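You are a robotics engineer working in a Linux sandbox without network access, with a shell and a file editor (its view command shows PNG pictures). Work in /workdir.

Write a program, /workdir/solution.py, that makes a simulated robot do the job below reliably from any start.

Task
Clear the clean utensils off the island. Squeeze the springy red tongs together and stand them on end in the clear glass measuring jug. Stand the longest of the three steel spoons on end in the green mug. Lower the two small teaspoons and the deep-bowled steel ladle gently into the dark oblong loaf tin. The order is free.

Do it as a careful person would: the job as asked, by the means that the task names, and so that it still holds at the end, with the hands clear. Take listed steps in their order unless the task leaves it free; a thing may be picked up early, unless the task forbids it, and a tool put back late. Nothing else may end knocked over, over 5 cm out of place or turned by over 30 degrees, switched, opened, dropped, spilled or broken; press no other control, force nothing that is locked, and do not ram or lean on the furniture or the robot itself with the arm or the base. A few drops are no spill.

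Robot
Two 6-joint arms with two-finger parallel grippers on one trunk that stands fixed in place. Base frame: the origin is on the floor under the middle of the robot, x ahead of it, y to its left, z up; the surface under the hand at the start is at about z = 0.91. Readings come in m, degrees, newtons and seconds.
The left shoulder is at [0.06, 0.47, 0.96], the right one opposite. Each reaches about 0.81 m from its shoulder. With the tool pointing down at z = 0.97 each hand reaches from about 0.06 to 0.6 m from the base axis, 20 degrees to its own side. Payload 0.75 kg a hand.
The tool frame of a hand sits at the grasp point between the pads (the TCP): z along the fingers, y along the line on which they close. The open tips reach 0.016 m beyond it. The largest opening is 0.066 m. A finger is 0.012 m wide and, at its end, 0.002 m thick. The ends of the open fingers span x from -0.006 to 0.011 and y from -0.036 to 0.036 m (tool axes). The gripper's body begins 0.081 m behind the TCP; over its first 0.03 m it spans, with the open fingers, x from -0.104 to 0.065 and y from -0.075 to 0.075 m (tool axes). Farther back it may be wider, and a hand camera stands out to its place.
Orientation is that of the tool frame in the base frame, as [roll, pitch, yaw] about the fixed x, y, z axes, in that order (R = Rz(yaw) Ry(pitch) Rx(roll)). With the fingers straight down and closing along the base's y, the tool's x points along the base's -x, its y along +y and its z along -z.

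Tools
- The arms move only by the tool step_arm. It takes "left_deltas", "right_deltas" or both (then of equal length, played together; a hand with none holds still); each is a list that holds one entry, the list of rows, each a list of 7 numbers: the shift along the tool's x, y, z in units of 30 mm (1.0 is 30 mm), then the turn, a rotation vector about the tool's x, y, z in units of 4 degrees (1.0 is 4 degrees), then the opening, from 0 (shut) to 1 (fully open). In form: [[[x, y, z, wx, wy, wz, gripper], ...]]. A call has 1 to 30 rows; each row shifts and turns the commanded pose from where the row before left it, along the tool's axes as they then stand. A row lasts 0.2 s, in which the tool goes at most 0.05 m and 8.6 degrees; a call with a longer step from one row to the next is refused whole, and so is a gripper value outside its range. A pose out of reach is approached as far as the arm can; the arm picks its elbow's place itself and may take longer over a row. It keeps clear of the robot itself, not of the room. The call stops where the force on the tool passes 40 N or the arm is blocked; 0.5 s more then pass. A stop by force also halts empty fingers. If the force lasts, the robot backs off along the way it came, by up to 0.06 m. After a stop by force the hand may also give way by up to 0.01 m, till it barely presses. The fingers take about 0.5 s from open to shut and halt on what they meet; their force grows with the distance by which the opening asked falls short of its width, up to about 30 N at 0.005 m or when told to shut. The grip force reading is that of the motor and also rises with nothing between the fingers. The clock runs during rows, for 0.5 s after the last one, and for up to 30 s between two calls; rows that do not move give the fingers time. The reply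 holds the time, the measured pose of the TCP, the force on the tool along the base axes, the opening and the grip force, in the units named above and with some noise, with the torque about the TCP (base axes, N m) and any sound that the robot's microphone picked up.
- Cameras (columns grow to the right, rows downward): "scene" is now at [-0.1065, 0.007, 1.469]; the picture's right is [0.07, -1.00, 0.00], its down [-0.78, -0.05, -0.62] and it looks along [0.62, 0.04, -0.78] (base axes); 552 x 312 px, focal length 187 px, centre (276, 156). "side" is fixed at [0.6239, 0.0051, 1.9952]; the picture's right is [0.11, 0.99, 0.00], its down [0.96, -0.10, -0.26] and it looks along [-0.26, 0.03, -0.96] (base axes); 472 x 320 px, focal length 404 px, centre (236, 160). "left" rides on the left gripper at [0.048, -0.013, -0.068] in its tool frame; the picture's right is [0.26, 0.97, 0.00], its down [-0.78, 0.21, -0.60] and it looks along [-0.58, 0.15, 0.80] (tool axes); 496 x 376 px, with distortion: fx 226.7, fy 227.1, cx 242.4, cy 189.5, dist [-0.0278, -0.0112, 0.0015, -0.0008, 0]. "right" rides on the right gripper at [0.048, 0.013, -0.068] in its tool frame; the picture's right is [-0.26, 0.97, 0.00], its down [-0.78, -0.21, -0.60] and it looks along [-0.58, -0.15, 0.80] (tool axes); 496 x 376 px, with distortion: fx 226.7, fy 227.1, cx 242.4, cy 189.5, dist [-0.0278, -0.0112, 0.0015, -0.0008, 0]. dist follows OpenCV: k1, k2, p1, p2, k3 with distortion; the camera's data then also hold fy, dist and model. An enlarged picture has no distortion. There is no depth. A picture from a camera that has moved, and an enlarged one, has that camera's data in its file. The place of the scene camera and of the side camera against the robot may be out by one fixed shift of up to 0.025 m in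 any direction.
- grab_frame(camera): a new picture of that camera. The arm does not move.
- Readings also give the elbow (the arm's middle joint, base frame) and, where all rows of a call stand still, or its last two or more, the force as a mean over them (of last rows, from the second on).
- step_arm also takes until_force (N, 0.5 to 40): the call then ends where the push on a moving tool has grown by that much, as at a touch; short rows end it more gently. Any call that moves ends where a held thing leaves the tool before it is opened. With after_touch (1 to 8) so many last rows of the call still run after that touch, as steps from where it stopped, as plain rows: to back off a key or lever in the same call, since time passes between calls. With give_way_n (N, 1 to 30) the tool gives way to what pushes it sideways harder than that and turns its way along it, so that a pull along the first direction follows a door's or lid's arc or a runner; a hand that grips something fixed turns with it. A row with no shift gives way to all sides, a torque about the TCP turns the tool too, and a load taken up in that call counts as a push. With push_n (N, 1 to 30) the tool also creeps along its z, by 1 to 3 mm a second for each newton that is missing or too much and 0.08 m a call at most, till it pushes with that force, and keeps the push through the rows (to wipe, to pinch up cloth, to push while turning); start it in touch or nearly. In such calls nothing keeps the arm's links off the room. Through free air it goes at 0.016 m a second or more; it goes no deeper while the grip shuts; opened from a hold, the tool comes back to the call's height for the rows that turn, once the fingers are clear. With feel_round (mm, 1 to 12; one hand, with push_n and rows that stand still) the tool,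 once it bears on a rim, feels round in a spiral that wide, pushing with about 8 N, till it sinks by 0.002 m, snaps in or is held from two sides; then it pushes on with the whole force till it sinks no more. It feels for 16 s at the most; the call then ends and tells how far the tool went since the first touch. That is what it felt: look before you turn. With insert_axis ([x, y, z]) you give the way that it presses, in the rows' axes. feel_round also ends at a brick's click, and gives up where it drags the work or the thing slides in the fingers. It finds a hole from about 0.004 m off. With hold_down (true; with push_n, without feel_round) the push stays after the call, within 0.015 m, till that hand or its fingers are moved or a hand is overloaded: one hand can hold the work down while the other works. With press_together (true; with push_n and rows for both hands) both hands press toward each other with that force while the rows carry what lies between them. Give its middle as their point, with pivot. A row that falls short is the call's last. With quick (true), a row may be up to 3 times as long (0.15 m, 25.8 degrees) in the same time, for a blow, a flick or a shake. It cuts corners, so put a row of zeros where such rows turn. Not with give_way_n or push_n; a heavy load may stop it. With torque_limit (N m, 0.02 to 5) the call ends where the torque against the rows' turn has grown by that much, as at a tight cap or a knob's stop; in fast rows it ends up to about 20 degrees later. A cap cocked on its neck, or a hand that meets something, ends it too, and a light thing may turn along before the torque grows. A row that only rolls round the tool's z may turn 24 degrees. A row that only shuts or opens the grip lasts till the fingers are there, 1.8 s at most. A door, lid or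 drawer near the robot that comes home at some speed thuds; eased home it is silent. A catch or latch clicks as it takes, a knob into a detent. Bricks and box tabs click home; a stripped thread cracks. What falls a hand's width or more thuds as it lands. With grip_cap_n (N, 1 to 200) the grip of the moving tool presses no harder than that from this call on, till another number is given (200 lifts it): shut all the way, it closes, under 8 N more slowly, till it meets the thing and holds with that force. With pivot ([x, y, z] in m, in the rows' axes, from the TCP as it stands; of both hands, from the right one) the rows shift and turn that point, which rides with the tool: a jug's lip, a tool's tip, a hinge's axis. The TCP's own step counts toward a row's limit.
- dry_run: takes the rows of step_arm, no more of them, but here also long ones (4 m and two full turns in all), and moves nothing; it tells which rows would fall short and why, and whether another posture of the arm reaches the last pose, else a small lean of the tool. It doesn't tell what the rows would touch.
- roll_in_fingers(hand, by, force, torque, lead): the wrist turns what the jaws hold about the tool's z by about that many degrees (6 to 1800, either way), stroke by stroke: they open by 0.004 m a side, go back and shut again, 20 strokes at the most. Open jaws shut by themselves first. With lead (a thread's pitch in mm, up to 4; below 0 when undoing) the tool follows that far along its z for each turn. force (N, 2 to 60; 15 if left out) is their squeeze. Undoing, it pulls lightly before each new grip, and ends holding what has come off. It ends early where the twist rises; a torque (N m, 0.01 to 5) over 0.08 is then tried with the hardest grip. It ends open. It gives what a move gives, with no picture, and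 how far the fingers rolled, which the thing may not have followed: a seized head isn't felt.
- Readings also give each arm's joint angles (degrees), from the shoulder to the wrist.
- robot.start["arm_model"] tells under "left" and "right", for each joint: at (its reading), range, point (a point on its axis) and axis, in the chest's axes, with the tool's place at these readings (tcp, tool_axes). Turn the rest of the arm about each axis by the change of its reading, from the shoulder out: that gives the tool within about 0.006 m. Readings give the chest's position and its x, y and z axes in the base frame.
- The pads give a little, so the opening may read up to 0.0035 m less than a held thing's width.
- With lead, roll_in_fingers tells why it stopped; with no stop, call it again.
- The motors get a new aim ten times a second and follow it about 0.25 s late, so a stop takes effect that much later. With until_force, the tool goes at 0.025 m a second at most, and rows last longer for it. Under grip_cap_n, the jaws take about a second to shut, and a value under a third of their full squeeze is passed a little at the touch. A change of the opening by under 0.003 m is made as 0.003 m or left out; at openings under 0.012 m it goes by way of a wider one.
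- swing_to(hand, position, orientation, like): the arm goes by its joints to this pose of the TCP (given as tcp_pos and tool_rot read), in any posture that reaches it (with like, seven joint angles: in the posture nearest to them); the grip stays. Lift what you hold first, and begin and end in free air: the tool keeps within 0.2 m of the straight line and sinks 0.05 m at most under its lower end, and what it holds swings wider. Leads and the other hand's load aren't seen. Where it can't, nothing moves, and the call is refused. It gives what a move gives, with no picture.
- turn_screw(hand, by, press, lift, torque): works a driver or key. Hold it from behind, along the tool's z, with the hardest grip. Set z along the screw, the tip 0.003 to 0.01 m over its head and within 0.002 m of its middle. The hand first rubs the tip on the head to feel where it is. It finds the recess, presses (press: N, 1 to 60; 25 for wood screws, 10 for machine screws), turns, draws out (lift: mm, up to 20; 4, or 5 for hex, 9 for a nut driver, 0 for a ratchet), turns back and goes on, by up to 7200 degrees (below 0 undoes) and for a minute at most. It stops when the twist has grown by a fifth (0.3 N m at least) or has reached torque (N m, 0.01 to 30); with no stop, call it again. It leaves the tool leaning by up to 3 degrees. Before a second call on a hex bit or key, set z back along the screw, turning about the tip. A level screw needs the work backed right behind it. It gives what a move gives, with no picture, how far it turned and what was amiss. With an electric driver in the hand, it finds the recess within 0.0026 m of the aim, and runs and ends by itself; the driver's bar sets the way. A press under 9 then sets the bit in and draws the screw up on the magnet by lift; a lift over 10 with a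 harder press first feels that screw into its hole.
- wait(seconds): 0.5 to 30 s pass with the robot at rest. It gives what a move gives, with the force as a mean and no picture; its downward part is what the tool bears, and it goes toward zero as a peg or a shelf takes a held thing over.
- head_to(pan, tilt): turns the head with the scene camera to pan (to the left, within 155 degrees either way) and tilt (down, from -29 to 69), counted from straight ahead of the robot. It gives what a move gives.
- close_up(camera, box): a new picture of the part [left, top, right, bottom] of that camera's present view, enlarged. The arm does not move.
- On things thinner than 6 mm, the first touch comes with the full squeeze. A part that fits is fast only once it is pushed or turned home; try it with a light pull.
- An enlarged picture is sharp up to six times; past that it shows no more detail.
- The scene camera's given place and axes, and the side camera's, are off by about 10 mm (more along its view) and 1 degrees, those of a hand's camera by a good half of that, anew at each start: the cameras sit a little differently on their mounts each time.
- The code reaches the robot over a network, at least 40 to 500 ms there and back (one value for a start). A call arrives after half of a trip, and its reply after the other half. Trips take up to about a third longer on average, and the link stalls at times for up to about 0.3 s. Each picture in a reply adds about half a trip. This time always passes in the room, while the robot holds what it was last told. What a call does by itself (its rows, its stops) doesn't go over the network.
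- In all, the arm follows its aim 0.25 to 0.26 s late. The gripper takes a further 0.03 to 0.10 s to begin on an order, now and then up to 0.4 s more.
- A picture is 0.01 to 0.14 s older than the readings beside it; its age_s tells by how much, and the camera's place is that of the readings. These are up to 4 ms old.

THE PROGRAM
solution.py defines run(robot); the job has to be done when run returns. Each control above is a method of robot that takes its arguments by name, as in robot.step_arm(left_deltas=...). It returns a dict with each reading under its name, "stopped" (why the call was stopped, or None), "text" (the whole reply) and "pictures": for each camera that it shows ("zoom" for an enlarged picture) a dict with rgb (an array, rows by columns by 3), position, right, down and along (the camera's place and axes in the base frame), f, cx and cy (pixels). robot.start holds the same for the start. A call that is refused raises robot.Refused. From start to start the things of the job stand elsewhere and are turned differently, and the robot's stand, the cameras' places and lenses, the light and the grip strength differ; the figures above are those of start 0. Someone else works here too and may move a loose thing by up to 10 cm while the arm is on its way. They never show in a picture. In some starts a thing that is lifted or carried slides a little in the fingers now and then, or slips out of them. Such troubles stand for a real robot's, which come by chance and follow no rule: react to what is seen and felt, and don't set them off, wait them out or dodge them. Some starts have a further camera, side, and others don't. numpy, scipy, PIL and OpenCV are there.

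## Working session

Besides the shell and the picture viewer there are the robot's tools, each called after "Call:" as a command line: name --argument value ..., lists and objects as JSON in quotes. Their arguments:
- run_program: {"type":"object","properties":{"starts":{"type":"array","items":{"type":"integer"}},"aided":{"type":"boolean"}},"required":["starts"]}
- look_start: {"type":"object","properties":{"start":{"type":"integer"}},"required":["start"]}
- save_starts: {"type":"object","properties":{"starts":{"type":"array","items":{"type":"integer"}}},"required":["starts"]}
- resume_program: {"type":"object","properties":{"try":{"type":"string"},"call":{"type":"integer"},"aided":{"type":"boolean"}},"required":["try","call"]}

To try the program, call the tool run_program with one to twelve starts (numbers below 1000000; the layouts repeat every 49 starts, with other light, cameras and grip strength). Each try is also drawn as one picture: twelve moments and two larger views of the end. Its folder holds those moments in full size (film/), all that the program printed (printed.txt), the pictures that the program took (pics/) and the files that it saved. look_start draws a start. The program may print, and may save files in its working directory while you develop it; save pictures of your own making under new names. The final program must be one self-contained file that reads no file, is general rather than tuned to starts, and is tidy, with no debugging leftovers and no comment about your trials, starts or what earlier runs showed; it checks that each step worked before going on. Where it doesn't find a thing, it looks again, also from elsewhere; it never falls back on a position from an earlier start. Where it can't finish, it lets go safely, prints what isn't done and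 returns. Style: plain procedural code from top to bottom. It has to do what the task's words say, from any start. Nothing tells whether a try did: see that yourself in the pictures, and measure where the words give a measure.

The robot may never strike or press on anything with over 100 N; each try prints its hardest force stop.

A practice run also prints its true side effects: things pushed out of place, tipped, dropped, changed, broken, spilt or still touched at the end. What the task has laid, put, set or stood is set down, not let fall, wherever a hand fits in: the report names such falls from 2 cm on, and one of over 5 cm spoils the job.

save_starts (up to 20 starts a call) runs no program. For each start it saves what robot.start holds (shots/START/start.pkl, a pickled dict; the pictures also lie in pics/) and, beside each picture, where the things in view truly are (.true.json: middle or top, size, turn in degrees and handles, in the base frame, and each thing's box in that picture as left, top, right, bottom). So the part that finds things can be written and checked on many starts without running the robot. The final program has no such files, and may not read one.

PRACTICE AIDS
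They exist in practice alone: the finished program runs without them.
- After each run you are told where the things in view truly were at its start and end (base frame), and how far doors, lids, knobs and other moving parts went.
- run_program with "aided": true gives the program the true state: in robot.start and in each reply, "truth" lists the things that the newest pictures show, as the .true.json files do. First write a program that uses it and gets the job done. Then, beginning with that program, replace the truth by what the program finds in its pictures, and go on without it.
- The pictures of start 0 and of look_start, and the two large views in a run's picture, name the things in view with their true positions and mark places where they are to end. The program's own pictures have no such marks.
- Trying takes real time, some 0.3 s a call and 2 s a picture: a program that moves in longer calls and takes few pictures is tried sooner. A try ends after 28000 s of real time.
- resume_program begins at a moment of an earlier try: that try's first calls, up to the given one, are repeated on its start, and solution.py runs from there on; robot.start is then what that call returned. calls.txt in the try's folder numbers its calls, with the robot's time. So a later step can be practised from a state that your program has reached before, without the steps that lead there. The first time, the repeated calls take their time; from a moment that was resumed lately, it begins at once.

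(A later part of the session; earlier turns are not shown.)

```bash
cd /workdir && mkdir -p dev && cat > dev/tab.py <<'E'
import json,glob,pickle,numpy as np
def truth(s):
    T={}
    out=[]
    for c in ['scene','side','left','right']:
        try: d=json.load(open(f'shots/{s}/pics/000_{c}.true.json'))
        except FileNotFoundError: continue
        for t in d['things']:
            k=(t['name'],tuple(t.get('centre',t.get('top'))))
            if k not in T: T[k]=t
    return list(T.values())
if __name__=='__main__':
  for s in range(60):
    st=pickle.load(open(f'shots/{s}/start.pkl','rb'))
    print('==',s,list(st['pictures']),st['left_tcp_pos'],st['right_tcp_pos'],st['head pan, tilt'],st['chest position'])
    for t in truth(s):
        if t['name'] in('tongs','spoon','teaspoon','loaf tin','sauce ladle','mug','measuring jug'):
            print('   ',t['name'],t.get('centre',t.get('top')),t['size'],t['yaw'],t.get('handles'),t.get('foot_top_z'))
    print('    others',[ (t['name'],t.get('centre')[:2]) for t in truth(s) if t['name'] not in('tongs','spoon','teaspoon','loaf tin','sauce ladle','mug','measuring jug') and 'moves' not in t])
E
python3 dev/tab.py | head -150
```

```text
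== 0 ['scene', 'right', 'left', 'side'] [0.3002, 0.4701, 1.1625] [0.2875, -0.2067, 1.1675] [4.0, 51.3] [-0.0, 0.0003, 0.9602]
    tongs [0.419, -0.321, 0.925] [0.269, 0.045, 0.03] 94.0 [[0.436, -0.352, 0.925]] [0.91, 0.94]
    measuring jug [0.58, -0.18, 0.917] [0.055, 0.055] -90.0 None None
    spoon [0.39, 0.03, 0.919] [0.189, 0.039, 0.018] -90.0 [[0.39, 0.056, 0.918]] [0.91, 0.928]
    mug [0.641, 0.025, 0.917] [0.051, 0.051] 138.0 None None
    teaspoon [0.483, 0.143, 0.917] [0.14, 0.029, 0.014] 97.0 [[0.486, 0.124, 0.917]] [0.91, 0.924]
    loaf tin [0.3, -0.18, 0.945] [0.25, 0.13, 0.07] -90.0 None [0.91, 0.98]
    teaspoon [0.307, 0.083, 0.917] [0.14, 0.029, 0.014] 82.0 [[0.305, 0.064, 0.917]] [0.91, 0.924]
    sauce ladle [0.532, -0.356, 0.94] [0.201, 0.056, 0.059] 72.0 [[0.519, -0.392, 0.929]] [0.91, 0.969]
    measuring jug [0.58, -0.157, 0.969] [0.155, 0.109, 0.118] -90.0 [[0.58, -0.091, 0.98]] [0.91, 1.028]
    others [('kitchen torch', [0.535, 0.569]), ('baked custard', [0.56, 0.465]), ('sugar bowl', [0.545, 0.35]), ('kitchen timer', [0.665, 0.43])]
== 1 ['scene', 'right', 'left', 'side'] [0.274, 0.0978, 1.1664] [0.3006, -0.4705, 1.1584] [13.2, 49.6] [0.0, 0.0, 0.96]
    tongs [0.405, -0.185, 0.925] [0.269, 0.045, 0.03] 90.0 [[0.42, -0.217, 0.925]] [0.91, 0.94]
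    measuring jug [0.519, -0.051, 0.917] [0.055, 0.055] 90.0 None None
    spoon [0.442, 0.116, 0.919] [0.189, 0.039, 0.018] -24.0 [[0.418, 0.127, 0.918]] [0.91, 0.928]
    mug [0.638, 0.117, 0.917] [0.051, 0.051] 118.0 None None
    teaspoon [0.49, 0.285, 0.917] [0.14, 0.029, 0.014] 157.0 [[0.508, 0.278, 0.917]] [0.91, 0.924]
    loaf tin [0.3, -0.08, 0.945] [0.25, 0.13, 0.07] -90.0 None [0.91, 0.98]
    teaspoon [0.263, 0.25, 0.917] [0.14, 0.029, 0.014] 98.0 [[0.266, 0.231, 0.917]] [0.91, 0.924]
    sauce ladle [0.552, -0.283, 0.94] [0.201, 0.056, 0.059] 94.0 [[0.553, -0.322, 0.929]] [0.91, 0.969]
    measuring jug [0.519, -0.074, 0.969] [0.155, 0.109, 0.118] 90.0 [[0.52, -0.14, 0.98]] [0.91, 1.028]
    mug [0.63, 0.133, 0.957] [0.116, 0.078, 0.095] 118.0 [[0.605, 0.18, 0.965]] [0.91, 1.005]
    others [('split vanilla pod', [0.605, 0.229])]
== 2 ['scene', 'right', 'left', 'side'] [0.3004, 0.4697, 1.164] [0.3076, -0.1773, 1.167] [-3.0, 56.0] [0.0, -0.0, 0.96]
    tongs [0.405, -0.235, 0.925] [0.269, 0.045, 0.03] 90.0 [[0.42, -0.267, 0.925]] [0.91, 0.94]
    measuring jug [0.544, -0.131, 0.917] [0.055, 0.055] 93.0 None None
    spoon [0.39, 0.08, 0.919] [0.189, 0.039, 0.018] -90.0 [[0.39, 0.106, 0.918]] [0.91, 0.928]
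    mug [0.652, 0.092, 0.917] [0.051, 0.051] -112.0 None None
    teaspoon [0.484, 0.065, 0.917] [0.14, 0.029, 0.014] 43.0 [[0.47, 0.052, 0.917]] [0.91, 0.924]
    loaf tin [0.3, -0.13, 0.945] [0.25, 0.13, 0.07] -90.0 None [0.91, 0.98]
    teaspoon [0.333, 0.183, 0.917] [0.14, 0.029, 0.014] -95.0 [[0.335, 0.202, 0.917]] [0.91, 0.924]
    sauce ladle [0.48, -0.355, 0.94] [0.201, 0.056, 0.059] -86.0 [[0.478, -0.316, 0.929]] [0.91, 0.969]
    measuring jug [0.545, -0.154, 0.969] [0.155, 0.109, 0.118] 93.0 [[0.548, -0.22, 0.98]] [0.91, 1.028]
    others [('kitchen torch', [0.534, 0.619]), ('sugar bowl', [0.545, 0.4]), ('baked custard', [0.56, 0.515]), ('kitchen timer', [0.665, 0.48]), ('ramekin', [0.668, -0.197])]
== 3 ['scene', 'right', 'left', 'side'] [0.3001, 0.4701, 1.1624] [0.2944, -0.1963, 1.1675] [2.9, 51.1] [0.0001, -0.0001, 0.9599]
    tongs [0.416, -0.248, 0.925] [0.269, 0.045, 0.03] 90.0 [[0.431, -0.28, 0.925]] [0.91, 0.94]
    spoon [0.416, 0.019, 0.919] [0.189, 0.039, 0.018] 81.0 [[0.412, -0.007, 0.918]] [0.91, 0.928]
    mug [0.532, 0.074, 0.917] [0.051, 0.051] -108.0 None None
    teaspoon [0.504, 0.205, 0.917] [0.14, 0.029, 0.014] -121.0 [[0.514, 0.222, 0.917]] [0.91, 0.924]
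    loaf tin [0.3, -0.13, 0.945] [0.25, 0.13, 0.07] -90.0 None [0.91, 0.98]
    teaspoon [0.302, 0.209, 0.917] [0.14, 0.029, 0.014] -13.0 [[0.283, 0.213, 0.917]] [0.91, 0.924]
    sauce ladle [0.51, -0.366, 0.94] [0.201, 0.056, 0.059] 72.0 [[0.497, -0.402, 0.929]] [0.91, 0.969]
    measuring jug [0.58, -0.107, 0.969] [0.155, 0.109, 0.118] -90.0 [[0.58, -0.041, 0.98]] [0.91, 1.028]
    mug [0.527, 0.057, 0.957] [0.116, 0.078, 0.095] -108.0 [[0.51, 0.006, 0.965]] [0.91, 1.005]
    others [('kitchen torch', [0.534, 0.619]), ('sugar bowl', [0.545, 0.4]), ('baked custard', [0.56, 0.515]), ('kitchen timer', [0.665, 0.48]), ('ramekin', [0.668, -0.197])]
== 4 ['scene', 'right', 'left', 'side'] [0.2727, 0.1002, 1.1662] [0.2637, -0.1215, 1.1666] [-16.5, 52.1] [-0.0001, 0.0, 0.96]
    tongs [0.449, -0.188, 0.925] [0.269, 0.045, 0.03] -90.0 [[0.434, -0.156, 0.925]] [0.91, 0.94]
    measuring jug [0.58, -0.08, 0.917] [0.055, 0.055] -90.0 None None
    spoon [0.408, 0.165, 0.919] [0.189, 0.039, 0.018] 79.0 [[0.403, 0.139, 0.918]] [0.91, 0.928]
    mug [0.656, 0.088, 0.917] [0.051, 0.051] 126.0 None None
    teaspoon [0.476, 0.163, 0.917] [0.14, 0.029, 0.014] -87.0 [[0.475, 0.182, 0.917]] [0.91, 0.924]
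    loaf tin [0.3, -0.08, 0.945] [0.25, 0.13, 0.07] -90.0 None [0.91, 0.98]
    teaspoon [0.263, 0.142, 0.917] [0.14, 0.029, 0.014] -59.0 [[0.253, 0.159, 0.917]] [0.91, 0.924]
    sauce ladle [0.532, -0.294, 0.94] [0.201, 0.056, 0.059] 89.0 [[0.53, -0.333, 0.929]] [0.91, 0.969]
    measuring jug [0.58, -0.057, 0.969] [0.155, 0.109, 0.118] -90.0 [[0.58, 0.009, 0.98]] [0.91, 1.028]
    mug [0.645, 0.102, 0.957] [0.116, 0.078, 0.095] 126.0 [[0.614, 0.146, 0.965]] [0.91, 1.005]
    others [('split vanilla pod', [0.605, 0.229])]
== 5 ['scene', 'right', 'left', 'side'] [0.2618, 0.1252, 1.1668] [0.2709, -0.1045, 1.1666] [11.9, 51.9] [0.0001, 0.0001, 0.96]
    tongs [0.437, -0.121, 0.925] [0.269, 0.045, 0.03] 84.0 [[0.448, -0.155, 0.925]] [0.91, 0.94]
    measuring jug [0.58, -0.03, 0.917] [0.055, 0.055] -90.0 None None
    spoon [0.38, 0.216, 0.919] [0.189, 0.039, 0.018] -85.0 [[0.378, 0.242, 0.918]] [0.91, 0.928]
    mug [0.56, 0.236, 0.917] [0.051, 0.051] -60.0 None None
    teaspoon [0.46, 0.24, 0.917] [0.14, 0.029, 0.014] -90.0 [[0.46, 0.259, 0.917]] [0.91, 0.924]
    loaf tin [0.3, -0.03, 0.945] [0.25, 0.13, 0.07] -90.0 None [0.91, 0.98]
    teaspoon [0.269, 0.163, 0.917] [0.14, 0.029, 0.014] -28.0 [[0.252, 0.172, 0.917]] [0.908, 0.926]
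    sauce ladle [0.525, -0.212, 0.94] [0.201, 0.056, 0.059] -90.0 [[0.526, -0.174, 0.929]] [0.91, 0.969]
    measuring jug [0.58, -0.007, 0.969] [0.155, 0.109, 0.118] -90.0 [[0.58, 0.059, 0.98]] [0.91, 1.028]
    mug [0.569, 0.221, 0.957] [0.116, 0.078, 0.095] -60.0 [[0.596, 0.174, 0.965]] [0.91, 1.005]
    others []
== 6 ['scene', 'right', 'left', 'side'] [0.3005, 0.4701, 1.1839] [0.2785, -0.2191, 1.1879] [-24.0, 53.8] [-0.0, 0.0, 0.96]
    tongs [0.424, -0.352, 0.925] [0.269, 0.045, 0.03] 92.0 [[0.439, -0.384, 0.925]] [0.91, 0.94]
    measuring jug [0.599, -0.115, 0.917] [0.055, 0.055] -170.0 None None
    spoon [0.39, 0.03, 0.919] [0.189, 0.039, 0.018] -90.0 [[0.39, 0.056, 0.918]] [0.91, 0.928]
    mug [0.489, 0.051, 0.917] [0.051, 0.051] -95.0 None None
    teaspoon [0.484, 0.175, 0.917] [0.14, 0.029, 0.014] 12.0 [[0.465, 0.171, 0.917]] [0.91, 0.924]
    loaf tin [0.283, -0.176, 0.945] [0.25, 0.13, 0.07] 93.0 None [0.91, 0.98]
    teaspoon [0.335, 0.093, 0.917] [0.14, 0.029, 0.014] -93.0 [[0.336, 0.112, 0.917]] [0.91, 0.924]
    sauce ladle [0.525, -0.411, 0.94] [0.201, 0.056, 0.059] 79.0 [[0.517, -0.449, 0.929]] [0.91, 0.969]
    measuring jug [0.622, -0.111, 0.969] [0.155, 0.109, 0.118] -170.0 [[0.687, -0.099, 0.98]] [0.91, 1.028]
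    mug [0.488, 0.033, 0.957] [0.116, 0.078, 0.095] -95.0 [[0.483, -0.02, 0.965]] [0.91, 1.005]
    others [('kitchen torch', [0.534, 0.569]), ('baked custard', [0.56, 0.465]), ('sugar bowl', [0.545, 0.35])]
== 7 ['scene', 'right', 'left', 'side'] [0.273, 0.1001, 1.1663] [0.2629, -0.1224, 1.1668] [-5.4, 39.2] [-0.0, 0.0001, 0.9601]
    tongs [0.544, -0.191, 0.925] [0.269, 0.045, 0.03] 82.0 [[0.554, -0.224, 0.925]] [0.91, 0.94]
    measuring jug [0.68, -0.08, 0.917] [0.055, 0.055] -90.0 None None
    spoon [0.512, 0.105, 0.919] [0.189, 0.039, 0.018] -77.0 [[0.506, 0.131, 0.918]] [0.91, 0.928]
    mug [0.669, 0.146, 0.917] [0.051, 0.051] -72.0 None None
    teaspoon [0.597, 0.288, 0.917] [0.14, 0.029, 0.014] -134.0 [[0.61, 0.302, 0.917]] [0.91, 0.924]
    loaf tin [0.389, -0.111, 0.945] [0.25, 0.13, 0.07] 90.0 None [0.91, 0.98]
    teaspoon [0.391, 0.161, 0.917] [0.14, 0.029, 0.014] -75.0 [[0.386, 0.18, 0.917]] [0.91, 0.924]
    sauce ladle [0.63, -0.28, 0.94] [0.201, 0.056, 0.059] 90.0 [[0.629, -0.319, 0.929]] [0.91, 0.969]
    others []
== 8 ['scene', 'right', 'left', 'side'] [0.2821, 0.2155, 1.1668] [0.2767, -0.0885, 1.1658] [1.9, 42.2] [-0.0002, 0.0001, 0.96]
    tongs [0.405, -0.085, 0.925] [0.269, 0.045, 0.03] 90.0 [[0.42, -0.117, 0.925]] [0.91, 0.94]
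    measuring jug [0.58, 0.02, 0.917] [0.055, 0.055] -90.0 None None
    spoon [0.417, 0.219, 0.919] [0.189, 0.039, 0.018] -91.0 [[0.417, 0.245, 0.918]] [0.91, 0.928]
    mug [0.518, 0.229, 0.917] [0.051, 0.051] 35.0 None None
    teaspoon [0.486, 0.357, 0.917] [0.14, 0.029, 0.014] 178.0 [[0.505, 0.356, 0.917]] [0.91, 0.924]
    loaf tin [0.292, -0.041, 0.945] [0.25, 0.13, 0.07] -89.0 None [0.91, 0.98]
    teaspoon [0.304, 0.2, 0.917] [0.14, 0.029, 0.014] 111.0 [[0.311, 0.182, 0.917]] [0.91, 0.924]
    sauce ladle [0.483, -0.245, 0.94] [0.201, 0.056, 0.059] 82.0 [[0.476, -0.283, 0.929]] [0.91, 0.969]
    mug [0.533, 0.239, 0.957] [0.116, 0.078, 0.095] 35.0 [[0.576, 0.27, 0.965]] [0.91, 1.005]
    measuring jug [0.58, 0.043, 0.969] [0.155, 0.109, 0.118] -90.0 [[0.58, 0.109, 0.98]] [0.91, 1.028]
    others [('split vanilla pod', [0.605, 0.329])]
== 9 ['scene', 'right', 'left', 'side'] [0.2888, 0.206, 1.1673] [0.3002, -0.4699, 1.158] [7.7, 44.1] [0.0001, 0.0, 0.9601]
    tongs [0.424, -0.078, 0.925] [0.269, 0.045, 0.03] 88.0 [[0.438, -0.111, 0.925]] [0.91, 0.94]
    measuring jug [0.58, 0.02, 0.917] [0.055, 0.055] -90.0 None None
    spoon [0.405, 0.261, 0.919] [0.189, 0.039, 0.018] -93.0 [[0.406, 0.287, 0.918]] [0.91, 0.928]
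    mug [0.658, 0.195, 0.917] [0.051, 0.051] 152.0 None None
    teaspoon [0.459, 0.228, 0.917] [0.14, 0.029, 0.014] -89.0 [[0.459, 0.247, 0.917]] [0.91, 0.924]
    loaf tin [0.3, 0.02, 0.945] [0.25, 0.13, 0.07] -90.0 None [0.91, 0.98]
    teaspoon [0.314, 0.227, 0.917] [0.14, 0.029, 0.014] 68.0 [[0.307, 0.209, 0.917]] [0.91, 0.924]
    sauce ladle [0.512, -0.183, 0.94] [0.201, 0.056, 0.059] -90.0 [[0.513, -0.144, 0.929]] [0.91, 0.969]
    measuring jug [0.58, 0.043, 0.969] [0.155, 0.109, 0.118] -90.0 [[0.58, 0.109, 0.98]] [0.91, 1.028]
    mug [0.642, 0.203, 0.957] [0.116, 0.078, 0.095] 152.0 [[0.595, 0.228, 0.965]] [0.91, 1.005]
    others [('split vanilla pod', [0.605, 0.329])]
== 10 ['scene', 'right', 'left', 'side'] [0.3007, 0.4694, 1.1657] [0.2601, -0.1295, 1.1668] [0.1, 43.3] [0.0002, 0.0, 0.9599]
    tongs [0.456, -0.222, 0.925] [0.269, 0.045, 0.03] -88.0 [[0.441, -0.19, 0.925]] [0.91, 0.94]
    measuring jug [0.58, -0.08, 0.917] [0.055, 0.055] -90.0 None None
    spoon [0.39, 0.13, 0.919] [0.189, 0.039, 0.018] -90.0 [[0.39, 0.156, 0.918]] [0.91, 0.928]
    mug [0.601, 0.098, 0.917] [0.051, 0.051] 95.0 None None
    teaspoon [0.461, 0.156, 0.917] [0.14, 0.029, 0.014] 77.0 [[0.457, 0.137, 0.917]] [0.91, 0.924]
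    loaf tin [0.331, -0.112, 0.945] [0.25, 0.13, 0.07] 93.0 None [0.91, 0.98]
    teaspoon [0.277, 0.089, 0.917] [0.14, 0.029, 0.014] 156.0 [[0.295, 0.081, 0.917]] [0.91, 0.924]
    sauce ladle [0.53, -0.28, 0.94] [0.201, 0.056, 0.059] 90.0 [[0.529, -0.319, 0.929]] [0.91, 0.969]
    measuring jug [0.58, -0.057, 0.969] [0.155, 0.109, 0.118] -90.0 [[0.58, 0.009, 0.98]] [0.91, 1.028]
    others [('sugar bowl', [0.545, 0.45]), ('kitchen torch', [0.535, 0.669]), ('baked custard', [0.56, 0.565]), ('kitchen timer', [0.665, 0.53])]
== 11 ['scene', 'right', 'left', 'side'] [0.2589, 0.1315, 1.1671] [0.268, -0.1115, 1.1669] [-0.6, 45.9] [0.0001, -0.0001, 0.96]
    tongs [0.405, -0.185, 0.925] [0.269, 0.045, 0.03] 90.0 [[0.42, -0.217, 0.925]] [0.91, 0.94]
    measuring jug [0.569, -0.015, 0.917] [0.055, 0.055] 177.0 None None
    spoon [0.39, 0.13, 0.919] [0.189, 0.039, 0.018] -90.0 [[0.39, 0.156, 0.918]] [0.91, 0.928]
    mug [0.518, 0.164, 0.917] [0.051, 0.051] 13.0 None None
    teaspoon [0.393, 0.307, 0.917] [0.14, 0.029, 0.014] 89.0 [[0.393, 0.288, 0.917]] [0.91, 0.924]
    loaf tin [0.287, -0.129, 0.945] [0.25, 0.13, 0.07] 82.0 None [0.91, 0.98]
    teaspoon [0.259, 0.185, 0.917] [0.14, 0.029, 0.014] 91.0 [[0.26, 0.166, 0.917]] [0.91, 0.924]
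    sauce ladle [0.508, -0.299, 0.94] [0.201, 0.056, 0.059] -86.0 [[0.506, -0.261, 0.929]] [0.91, 0.969]
    mug [0.535, 0.168, 0.957] [0.116, 0.078, 0.095] 13.0 [[0.588, 0.18, 0.965]] [0.91, 1.005]
    measuring jug [0.592, -0.016, 0.969] [0.155, 0.109, 0.118] 177.0 [[0.658, -0.02, 0.98]] [0.91, 1.028]
    others [('split vanilla pod', [0.605, 0.229])]
== 12 ['scene', 'right', 'left', 'side'] [0.2649, 0.1189, 1.1663] [0.2654, -0.1168, 1.167] [3.0, 41.1] [-0.0001, -0.0, 0.96]
    tongs [0.405, -0.135, 0.925] [0.269, 0.045, 0.03] 90.0 [[0.42, -0.167, 0.925]] [0.91, 0.94]
    measuring jug [0.614, 0.023, 0.917] [0.055, 0.055] -1.0 None None
    spoon [0.395, 0.166, 0.919] [0.189, 0.039, 0.018] -91.0 [[0.395, 0.192, 0.918]] [0.91, 0.928]
    mug [0.663, 0.135, 0.917] [0.051, 0.051] 92.0 None None
    teaspoon [0.486, 0.263, 0.917] [0.14, 0.029, 0.014] -110.0 [[0.493, 0.281, 0.917]] [0.91, 0.924]
    loaf tin [0.3, -0.119, 0.945] [0.25, 0.13, 0.07] -88.0 None [0.91, 0.98]
    teaspoon [0.331, 0.297, 0.917] [0.14, 0.029, 0.014] 85.0 [[0.33, 0.278, 0.917]] [0.91, 0.924]
    sauce ladle [0.538, -0.26, 0.94] [0.201, 0.056, 0.059] -91.0 [[0.54, -0.222, 0.929]] [0.91, 0.969]
    measuring jug [0.591, 0.023, 0.969] [0.155, 0.109, 0.118] -1.0 [[0.525, 0.025, 0.98]] [0.91, 1.028]
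    others []
== 13 ['scene', 'right', 'left', 'side'] [0.2709, 0.1038, 1.1658] [0.2533, -0.658, 1.1613] [-15.5, 36.5] [-0.0001, -0.0, 0.9601]Traceback (most recent call last):
  File "/workdir/dev/tab.py", line 18, in <module>
    print('   ',t['name'],t.get('centre',t.get('top')),t['size'],t['yaw'],t.get('handles'),t.get('foot_top_z'))
    ~~~~~^^^^^^^^^^^^^^^^^^^^^^^^^^^^^^^^^^^^^^^^^^^^^^^^^^^^^^^^^^^^^^^^^^^^^^^^^^^^^^^^^^^^^^^^^^^^^^^^^^^^^^
BrokenPipeError: [Errno 32] Broken pipe
```

```bash
cd /workdir && cat > dev/mont.py <<'E'
import sys,cv2,numpy as np
cam=sys.argv[1]; ss=[int(x) for x in sys.argv[2].split(',')]; n=int(sys.argv[3]); sc=float(sys.argv[4]) if len(sys.argv)>4 else 1
ims=[]
for s in ss:
    im=cv2.imread(f'shots/{s}/pics/000_{cam}.png')
    if im is None: continue
    im=cv2.resize(im,None,fx=sc,fy=sc,interpolation=cv2.INTER_CUBIC)
    cv2.putText(im,str(s),(5,20),0,0.7,(0,255,255),2); ims.append(im)
H=max(i.shape[0] for i in ims);W=max(i.shape[1] for i in ims)
ims=[cv2.copyMakeBorder(i,0,H-i.shape[0],0,W-i.shape[1],0) for i in ims]
while len(ims)%n: ims.append(ims[0]*0)
cv2.imwrite('dev/m.png',np.vstack([np.hstack(ims[i:i+n]) for i in range(0,len(ims),n)]))
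E
python3 dev/mont.py scene 0,1,2,3,4,5,6,7,8,9,10,11 3
```

```text
(no output)
```

View /workdir/dev/m.png

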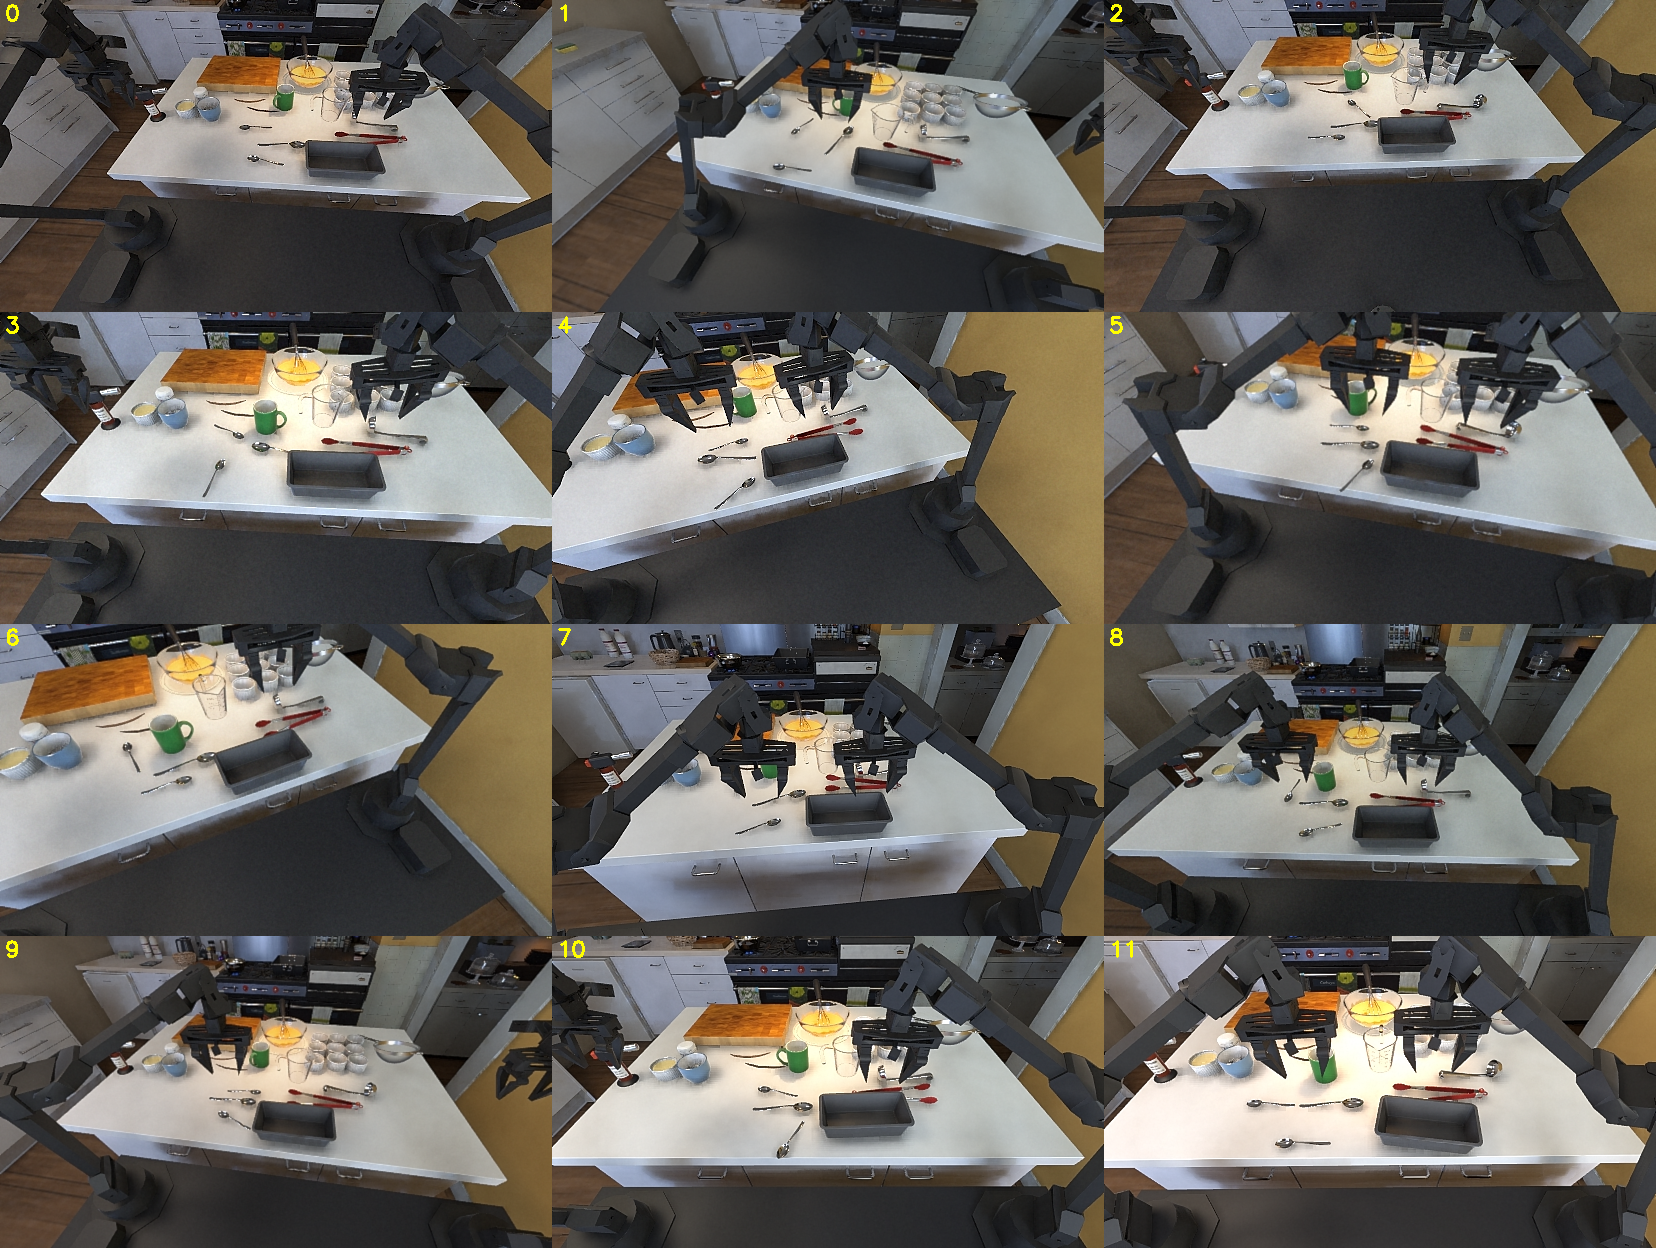

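```bash
cd /workdir && cat > dev/tab2.py <<'E'
import sys; sys.path.insert(0,'dev')
from tab import *
for s in range(49):
    st=pickle.load(open(f'shots/{s}/start.pkl','rb'))
    T=truth(s); o=f"{s:2d}{'S' if 'side' in st['pictures'] else ' '}"
    def f(t): 
        c=t.get('centre',t.get('top')); return f"({c[0]*100:.0f},{c[1]*100:.0f},{t['yaw']:.0f})"
    for n,k,a in [('tongs','centre','T'),('sauce ladle','centre','L'),('measuring jug','top','J'),('loaf tin','centre','tin'),('spoon','centre','S'),('mug','top','M'),('teaspoon','centre','t')]:
        o+=' '+a+''.join(f(t) for t in T if t['name']==n and k in t)
    print(o, 'f%.0f'%st['pictures']['scene']['f'], 'h%.0f'%st['pictures']['left']['f'])
for s in range(49,60):
    st=pickle.load(open(f'shots/{s}/start.pkl','rb'))
    print(s,[ (c,p['rgb'].shape[:2],p['f']) for c,p in st['pictures'].items()], st['pictures']['scene']['position'])
E
python3 dev/tab2.py; python3 dev/mont.py side 0,1,2,3,4,5,6,7,8 3 1.2
```

```text
 0S T(42,-32,94) L(53,-36,72) J(58,-18,-90) tin(30,-18,-90) S(39,3,-90) M(64,2,138) t(48,14,97)(31,8,82) f187 h227
 1S T(40,-18,90) L(55,-28,94) J(52,-5,90) tin(30,-8,-90) S(44,12,-24) M(64,12,118) t(49,28,157)(26,25,98) f197 h227
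 2S T(40,-24,90) L(48,-36,-86) J(54,-13,93) tin(30,-13,-90) S(39,8,-90) M(65,9,-112) t(48,6,43)(33,18,-95) f188 h227
 3S T(42,-25,90) L(51,-37,72) J tin(30,-13,-90) S(42,2,81) M(53,7,-108) t(50,20,-121)(30,21,-13) f229 h227
 4S T(45,-19,-90) L(53,-29,89) J(58,-8,-90) tin(30,-8,-90) S(41,16,79) M(66,9,126) t(48,16,-87)(26,14,-59) f206 h227
 5S T(44,-12,84) L(52,-21,-90) J(58,-3,-90) tin(30,-3,-90) S(38,22,-85) M(56,24,-60) t(46,24,-90)(27,16,-28) f235 h227
 6S T(42,-35,92) L(52,-41,79) J(60,-12,-170) tin(28,-18,93) S(39,3,-90) M(49,5,-95) t(48,18,12)(34,9,-93) f234 h227
 7S T(54,-19,82) L(63,-28,90) J(68,-8,-90) tin(39,-11,90) S(51,10,-77) M(67,15,-72) t(60,29,-134)(39,16,-75) f235 h227
 8S T(40,-8,90) L(48,-24,82) J(58,2,-90) tin(29,-4,-89) S(42,22,-91) M(52,23,35) t(49,36,178)(30,20,111) f197 h227
 9S T(42,-8,88) L(51,-18,-90) J(58,2,-90) tin(30,2,-90) S(40,26,-93) M(66,20,152) t(46,23,-89)(31,23,68) f198 h227
10S T(46,-22,-88) L(53,-28,90) J(58,-8,-90) tin(33,-11,93) S(39,13,-90) M(60,10,95) t(46,16,77)(28,9,156) f239 h227
11S T(40,-18,90) L(51,-30,-86) J(57,-2,177) tin(29,-13,82) S(39,13,-90) M(52,16,13) t(39,31,89)(26,18,91) f250 h227
12S T(40,-14,90) L(54,-26,-91) J(61,2,-1) tin(30,-12,-88) S(40,17,-91) M(66,14,92) t(49,26,-110)(33,30,85) f193 h227
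13S T(54,-20,101) L(63,-28,90) J(68,-8,-90) tin(40,-8,-90) S(51,12,-89) M(63,15,106) t(46,26,-178)(37,9,171) f212 h227
14S T(40,-24,90) L(53,-37,-84) J(52,-10,95) tin(30,-13,-90) S(44,20,68) M(66,7,-97) t(53,25,98)(31,13,-108) f200 h227
15S T(53,-21,100) L(65,-32,91) J(68,-8,-90) tin(40,-8,-90) S(52,12,-101) M(72,12,151) t(46,30,24)(38,15,-70) f254 h227
16S T(49,-6,-95) L(59,-17,-96) J(63,7,-90) tin(35,7,-90) S(44,28,-90) M(64,25,17) t(49,48,-172)(37,33,-85) f247 h227
17S T(49,-24,-100) L(58,-23,90) J(56,4,104) tin(34,-6,-94) S(44,18,-90) M(69,18,78) t(50,36,-145)(35,32,-52) f229 h227
18S T(40,-14,90) L(52,-24,60) J(58,-3,-90) tin(30,-3,-90) S(39,26,79) M(55,25,-31) t(53,12,-1)(27,18,114) f204 h227
19S T(40,-18,90) L(51,-27,-100) J(60,-0,10) tin(28,-5,91) S(40,20,84) M(55,14,93) t(46,19,-90)(28,22,155) f203 h227
20S T(41,-20,-88) L(53,-32,-109) J(58,-13,-90) tin(30,-13,-90) S(34,8,-162) M(61,4,142) t(47,4,80)(35,24,-22) f222 h227
21S T(40,-28,90) L(52,-36,72) J(58,-18,-90) tin(30,-18,-90) S(39,3,-90) M(63,-0,44) t(50,14,-134)(30,5,49) f224 h227
22S T(47,-12,90) L(53,-28,90) J(58,-8,-90) tin(28,-10,87) S(33,14,-8) M(56,20,35) t(55,10,-12)(36,28,-20) f206 h227
23S T(47,-14,94) L(58,-24,-81) J(63,-3,-90) tin(33,-4,-96) S(52,16,89) M(67,16,4) t(55,34,-15)(35,26,156) f249 h227
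24S T(46,-18,-88) L(56,-22,-96) J(63,-3,-90) tin(35,-3,-90) S(44,18,-90) M(57,18,174) t(53,33,-91)(33,28,117) f195 h227
25S T(48,-9,-79) L(58,-23,90) J(63,-3,-90) tin(33,-3,-89) S(44,18,-90) M(69,17,-91) t(53,30,65)(33,32,-160) f224 h227
26S T(40,-14,90) L(52,-23,71) J(58,-3,-90) tin(28,-2,-93) S(39,18,-90) M(54,14,-179) t(49,27,-74)(28,18,-33) f202 h227
27S T(46,-4,90) L(56,-14,-116) J(63,7,-90) tin(33,1,87) S(44,28,-90) M(70,27,79) t(49,31,86)(33,25,-48) f221 h227
28S T(41,-24,86) L(52,-29,-83) J(58,-8,-90) tin(30,-8,-90) S(39,13,-90) M(66,9,-176) t(51,16,139)(30,20,111) f209 h227
29S T(43,-18,-87) L(53,-29,-81) J(58,-8,-90) tin(29,-12,106) S(39,13,-90) M(57,8,101) t(46,19,-98)(29,24,72) f258 h227
30S T(46,-24,90) L(56,-43,-71) J(60,-6,-171) tin(33,-13,-91) S(44,8,-90) M(60,10,176) t(55,26,-50)(35,19,-78) f195 h227
31S T(46,-14,90) L(53,-24,89) J(58,-0,101) tin(33,-2,95) S(45,15,-93) M(56,19,-131) t(53,35,-22)(36,34,24) f238 h227
32S T(40,-18,90) L(50,-36,75) J(58,-8,-90) tin(30,-8,-90) S(39,13,-90) M(56,16,14) t(46,26,92)(28,25,10) f196 h227
33S T(51,-25,-89) L(58,-33,90) J(64,-6,-78) tin(37,-18,109) S(42,12,93) M(62,20,30) t(51,14,-90)(37,11,-90) f248 h227
34S T(40,-18,90) L(51,-31,-114) J(58,-8,-90) tin(30,-8,-90) S(39,20,3) M(57,10,10) t(47,6,104)(29,28,168) f252 h227
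35S T(40,-18,90) L(52,-36,73) J(58,-8,-90) tin(30,-8,-90) S(38,18,88) M(47,14,-65) t(50,23,179)(32,30,83) f258 h227
36S T(40,-18,90) L(52,-26,108) J(52,-6,-79) tin(30,-8,-90) S(39,13,-90) M(56,16,105) t(40,32,63)(31,14,73) f244 h227
37S T(40,-14,90) L(51,-21,115) J(58,-3,-90) tin(30,-3,-90) S(48,27,9) M(64,15,156) t(47,14,-97)(28,32,55) f239 h227
38S T(46,-24,90) L(55,-30,-97) J(63,-13,-90) tin(32,-10,-88) S(45,19,93) M(67,6,173) t(56,22,144)(31,23,-76) f228 h227
39S T(46,-14,90) L(58,-23,90) J(58,2,78) tin(35,-3,-90) S(43,21,-94) M(60,20,-52) t(55,36,-58)(36,28,-90) f204 h227
40S T(45,-3,95) L(56,-12,87) J tin(30,-1,-71) S(39,33,-90) M(56,37,51) t(46,39,-90)(28,36,134) f197 h227
41S T(40,-10,89) L(56,-12,87) J(64,9,7) tin(29,3,-88) S(39,23,-90) M(66,26,-99) t(50,32,84)(31,31,58) f247 h227
42S T(46,-24,90) L(58,-28,109) J(57,-8,-88) tin(32,-13,-92) S(41,14,83) M(70,8,-65) t(57,22,120)(31,21,65) f205 h227
43S T(46,-8,-89) L(53,-30,90) J(63,-3,-90) tin(35,-3,-90) S(46,21,101) M(61,21,16) t(51,34,175)(33,28,170) f219 h227
44S T(40,-18,90) L(51,-28,113) J(59,-1,-171) tin(30,-8,-90) S(40,12,-91) M(64,13,89) t(50,28,116)(28,26,76) f198 h227
45S T(42,7,96) L(54,-5,78) J(58,12,-90) tin(30,12,-90) S(39,33,-90) M(59,31,115) t(46,35,-97)(31,35,-83) f258 h227
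46S T(44,-18,91) L(57,-20,90) J(58,6,94) tin(33,-11,-86) S(46,12,89) M(56,22,-91) t(48,38,-11)(33,28,-102) f221 h227
47S T(46,-14,90) L(57,-20,80) J(63,-3,-90) tin(32,-8,-89) S(44,18,-90) M(58,18,-76) t(52,35,102)(32,27,-42) f190 h227
48S T(40,-18,90) L(48,-25,87) J(58,-8,-90) tin(30,-8,-90) S(38,25,-84) M(65,15,-105) t(50,19,84)(29,24,63) f189 h227
49 [('scene', (312, 552), 190.5), ('right', (376, 496), 226.7), ('left', (376, 496), 226.7), ('side', (320, 472), 439.6)] [-0.1011 -0.0425  1.4876]
50 [('scene', (312, 552), 221.1), ('right', (376, 496), 226.7), ('left', (376, 496), 226.7), ('side', (320, 472), 283.8)] [-0.1074 -0.0072  1.468 ]
51 [('scene', (312, 552), 235.3), ('right', (376, 496), 226.7), ('left', (376, 496), 226.7), ('side', (320, 472), 365.4)] [-0.1049 -0.0239  1.474 ]
52 [('scene', (312, 552), 199.3), ('right', (376, 496), 226.7), ('left', (376, 496), 226.7), ('side', (320, 472), 439.6)] [-0.0973 -0.0285  1.4864]
53 [('scene', (312, 552), 204.3), ('right', (376, 496), 226.7), ('left', (376, 496), 226.7), ('side', (320, 472), 418.6)] [-0.0988 -0.0196  1.4811]
54 [('scene', (312, 552), 225.1), ('right', (376, 496), 226.7), ('left', (376, 496), 226.7), ('side', (320, 472), 363.1)] [-0.1123  0.0159  1.4638]
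55 [('scene', (312, 552), 189.4), ('right', (376, 496), 226.7), ('left', (376, 496), 226.7), ('side', (320, 472), 382.4)] [-0.1043 -0.0401  1.4815]
56 [('scene', (312, 552), 256.3), ('right', (376, 496), 226.7), ('left', (376, 496), 226.7), ('side', (320, 472), 421.7)] [-0.0874 -0.0032  1.4983]
57 [('scene', (312, 552), 241.6), ('right', (376, 496), 226.7), ('left', (376, 496), 226.7), ('side', (320, 472), 306.1)] [-1.1200e-01  1.1000e-03  1.4626e+00]
58 [('scene', (312, 552), 239.7), ('right', (376, 496), 226.7), ('left', (376, 496), 226.7), ('side', (320, 472), 317.3)] [-0.0912  0.0139  1.4921]
59 [('scene', (312, 552), 248.2), ('right', (376, 496), 226.7), ('left', (376, 496), 226.7), ('side', (320, 472), 320.9)] [-0.1014 -0.0087  1.4754]
```

View /workdir/dev/m.png

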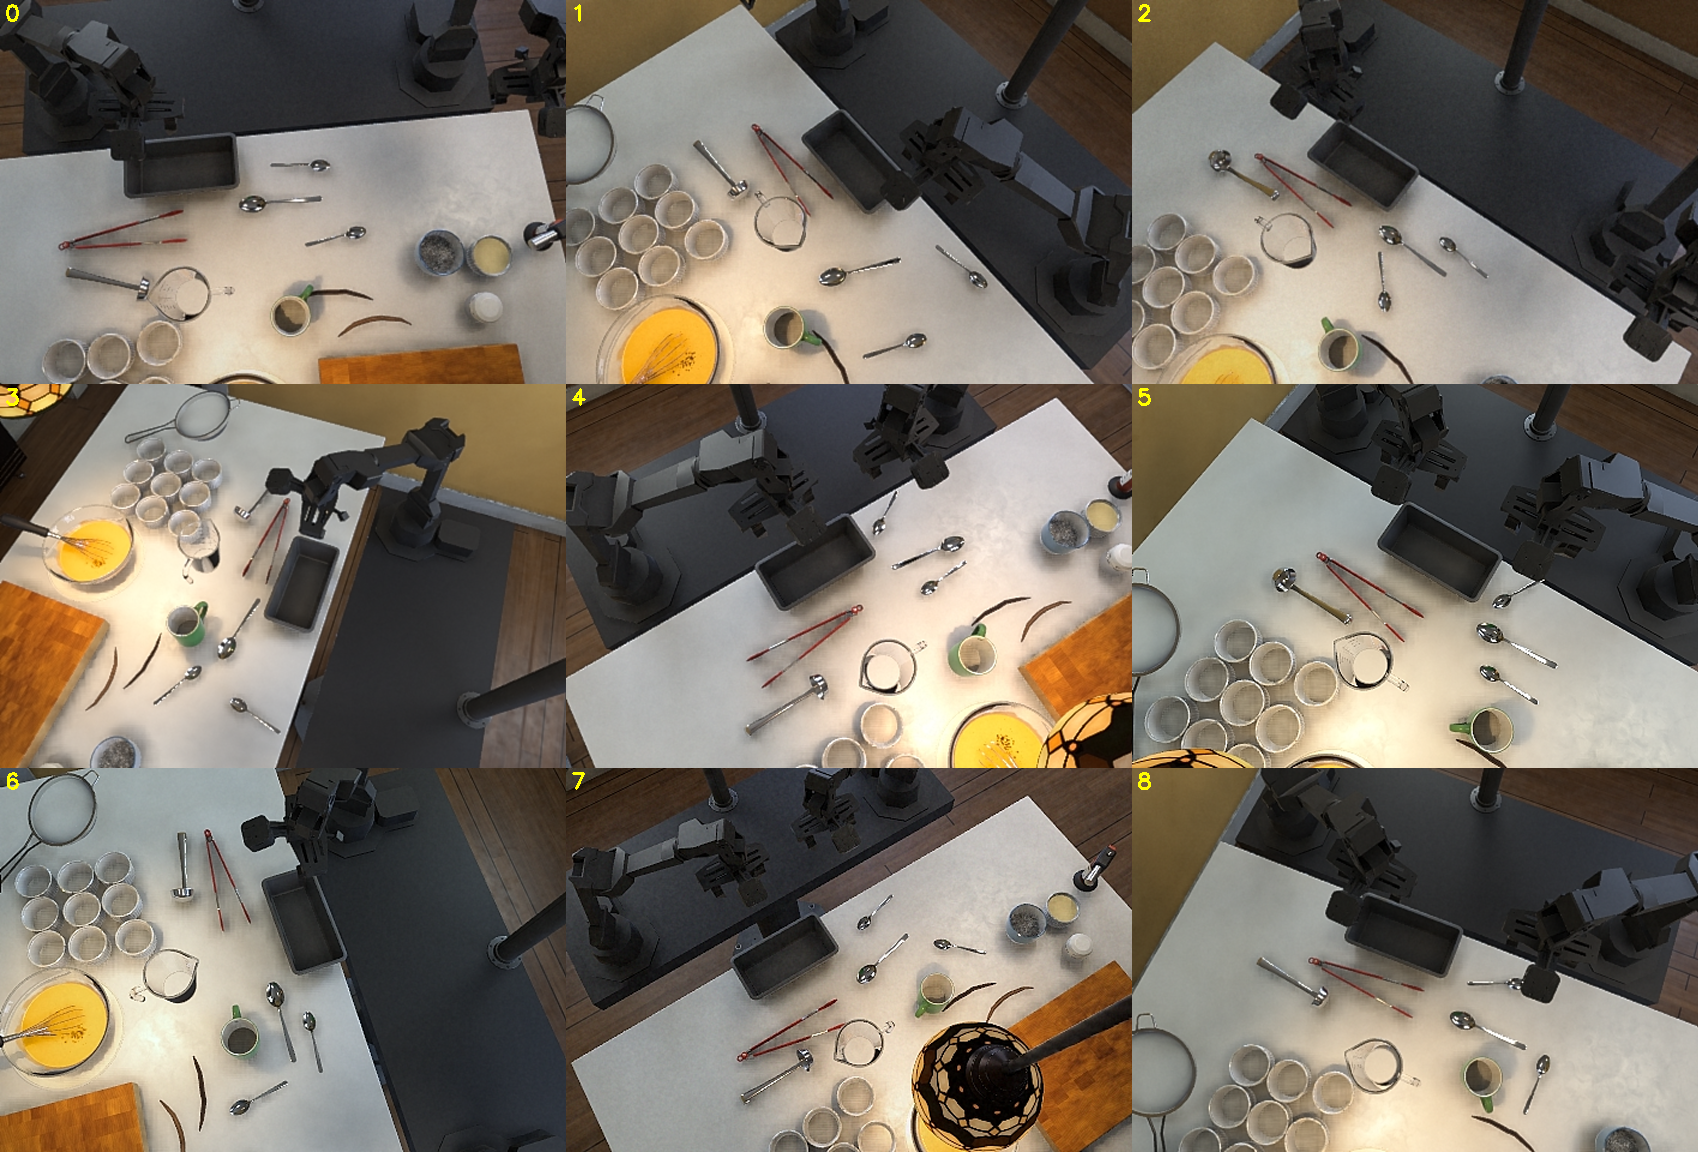

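```bash
cd /workdir && cat > solution.py <<'E'
import numpy as np, pickle, time, cv2
from scipy.spatial.transform import Rotation as Rot
LOG=[]
def call(robot,name,**kw):
    t=time.time()
    try: r=getattr(robot,name)(**kw)
    except robot.Refused as e:
        print(name,kw,'REFUSED',e); return None
    LOG.append((name,kw,r))
    print(len(LOG)-1,name,{k:v for k,v in kw.items() if 'deltas' not in k},'%.1fs'%(time.time()-t),list(r.get('pictures',{})),r.get('stopped'),r.get('time_s'))
    return r
def show(r,h):
    print('    ',r[h+'_tcp_pos'],r[h+'_tool_rot'],r[h+'_wrist_force'],r[h+'_width'],r[h+'_joint angles'])
def run(robot):
    LOG.append(('start',{},robot.start))
    r=call(robot,'swing_to',hand='right',position=[0.25,-0.55,1.2],orientation=[180,0,180]); print(r['text']); 
    r=call(robot,'head_to',pan=0,tilt=45); print(r['text'])
    p=r['pictures'].get('scene') or call(robot,'grab_frame',camera='scene')['pictures']['scene']
    def px(P):
        d=np.array(P)-p['position']; z=d@p['along']
        return p['cx']+p['f']*(d@p['right'])/z,p['cy']+p['f']*(d@p['down'])/z
    for P,w in [((0.45,-0.05,0.93),140),((0.45,-0.3,0.93),50),((0.58,-0.18,0.95),30),((0.42,0.1,0.92),50),((0.53,-0.35,0.93),30)]:
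        u,v=px(P)
        r=call(robot,'close_up',camera='scene',box=[int(u-w),int(v-w*0.6),int(u+w),int(v+w*0.6)])
        z=r['pictures']['zoom']; print({k:(v if k!='rgb' else v.shape) for k,v in z.items()})
    print(r['text'])
    r=call(robot,'swing_to',hand='left',position=[0.39,0.08,1.08],orientation=[180,0,90]); show(r,'left')
    r=call(robot,'grab_frame',camera='left')
    r=call(robot,'step_arm',left_deltas=[[[0,0,0,0,0,0,1]]]); show(r,'left'); print(r['text'])
    r=call(robot,'step_arm',left_deltas=[[[0,0,0,0,0,0,1]]]); show(r,'left')
    r=call(robot,'step_arm',left_deltas=[[[0,0,1,0,0,0,0.5]]*3]); show(r,'left')
    r=call(robot,'close_up',camera='left',box=[124,94,372,282])
    r=call(robot,'step_arm',left_deltas=[[[0,0,1,0,0,0,0.3]]]); show(r,'left')
    r=call(robot,'step_arm',left_deltas=[[[0,0,-1,0,0,0,0]]*4]); show(r,'left')
    r=call(robot,'wait',seconds=1); show(r,'left')
    r=call(robot,'dry_run',left_deltas=[[[0,10,0,0,0,0,0]]*2]); print(r['text'])
    r=call(robot,'swing_to',hand='left',position=[0.3,0.45,1.2],orientation=[180,0,180]); show(r,'left')
    for pos,ori in [([0.45,-0.38,1.10],[180,0,-90]),([0.43,-0.38,1.02],[180,0,-90]),([0.5,-0.40,1.06],[180,0,-108]),([0.45,-0.25,1.15],[180,0,-150]),([0.46,-0.25,1.2],[180,60,-150]),([0.3,-0.22,1.1],[180,0,-90])]:
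        r=call(robot,'swing_to',hand='right',position=pos,orientation=ori)
        if r: show(r,'right'); call(robot,'grab_frame',camera='right')
    call(robot,'grab_frame',camera='side')
    pickle.dump(LOG,open('log.pkl','wb'))
E
```

```text
(no output)
```

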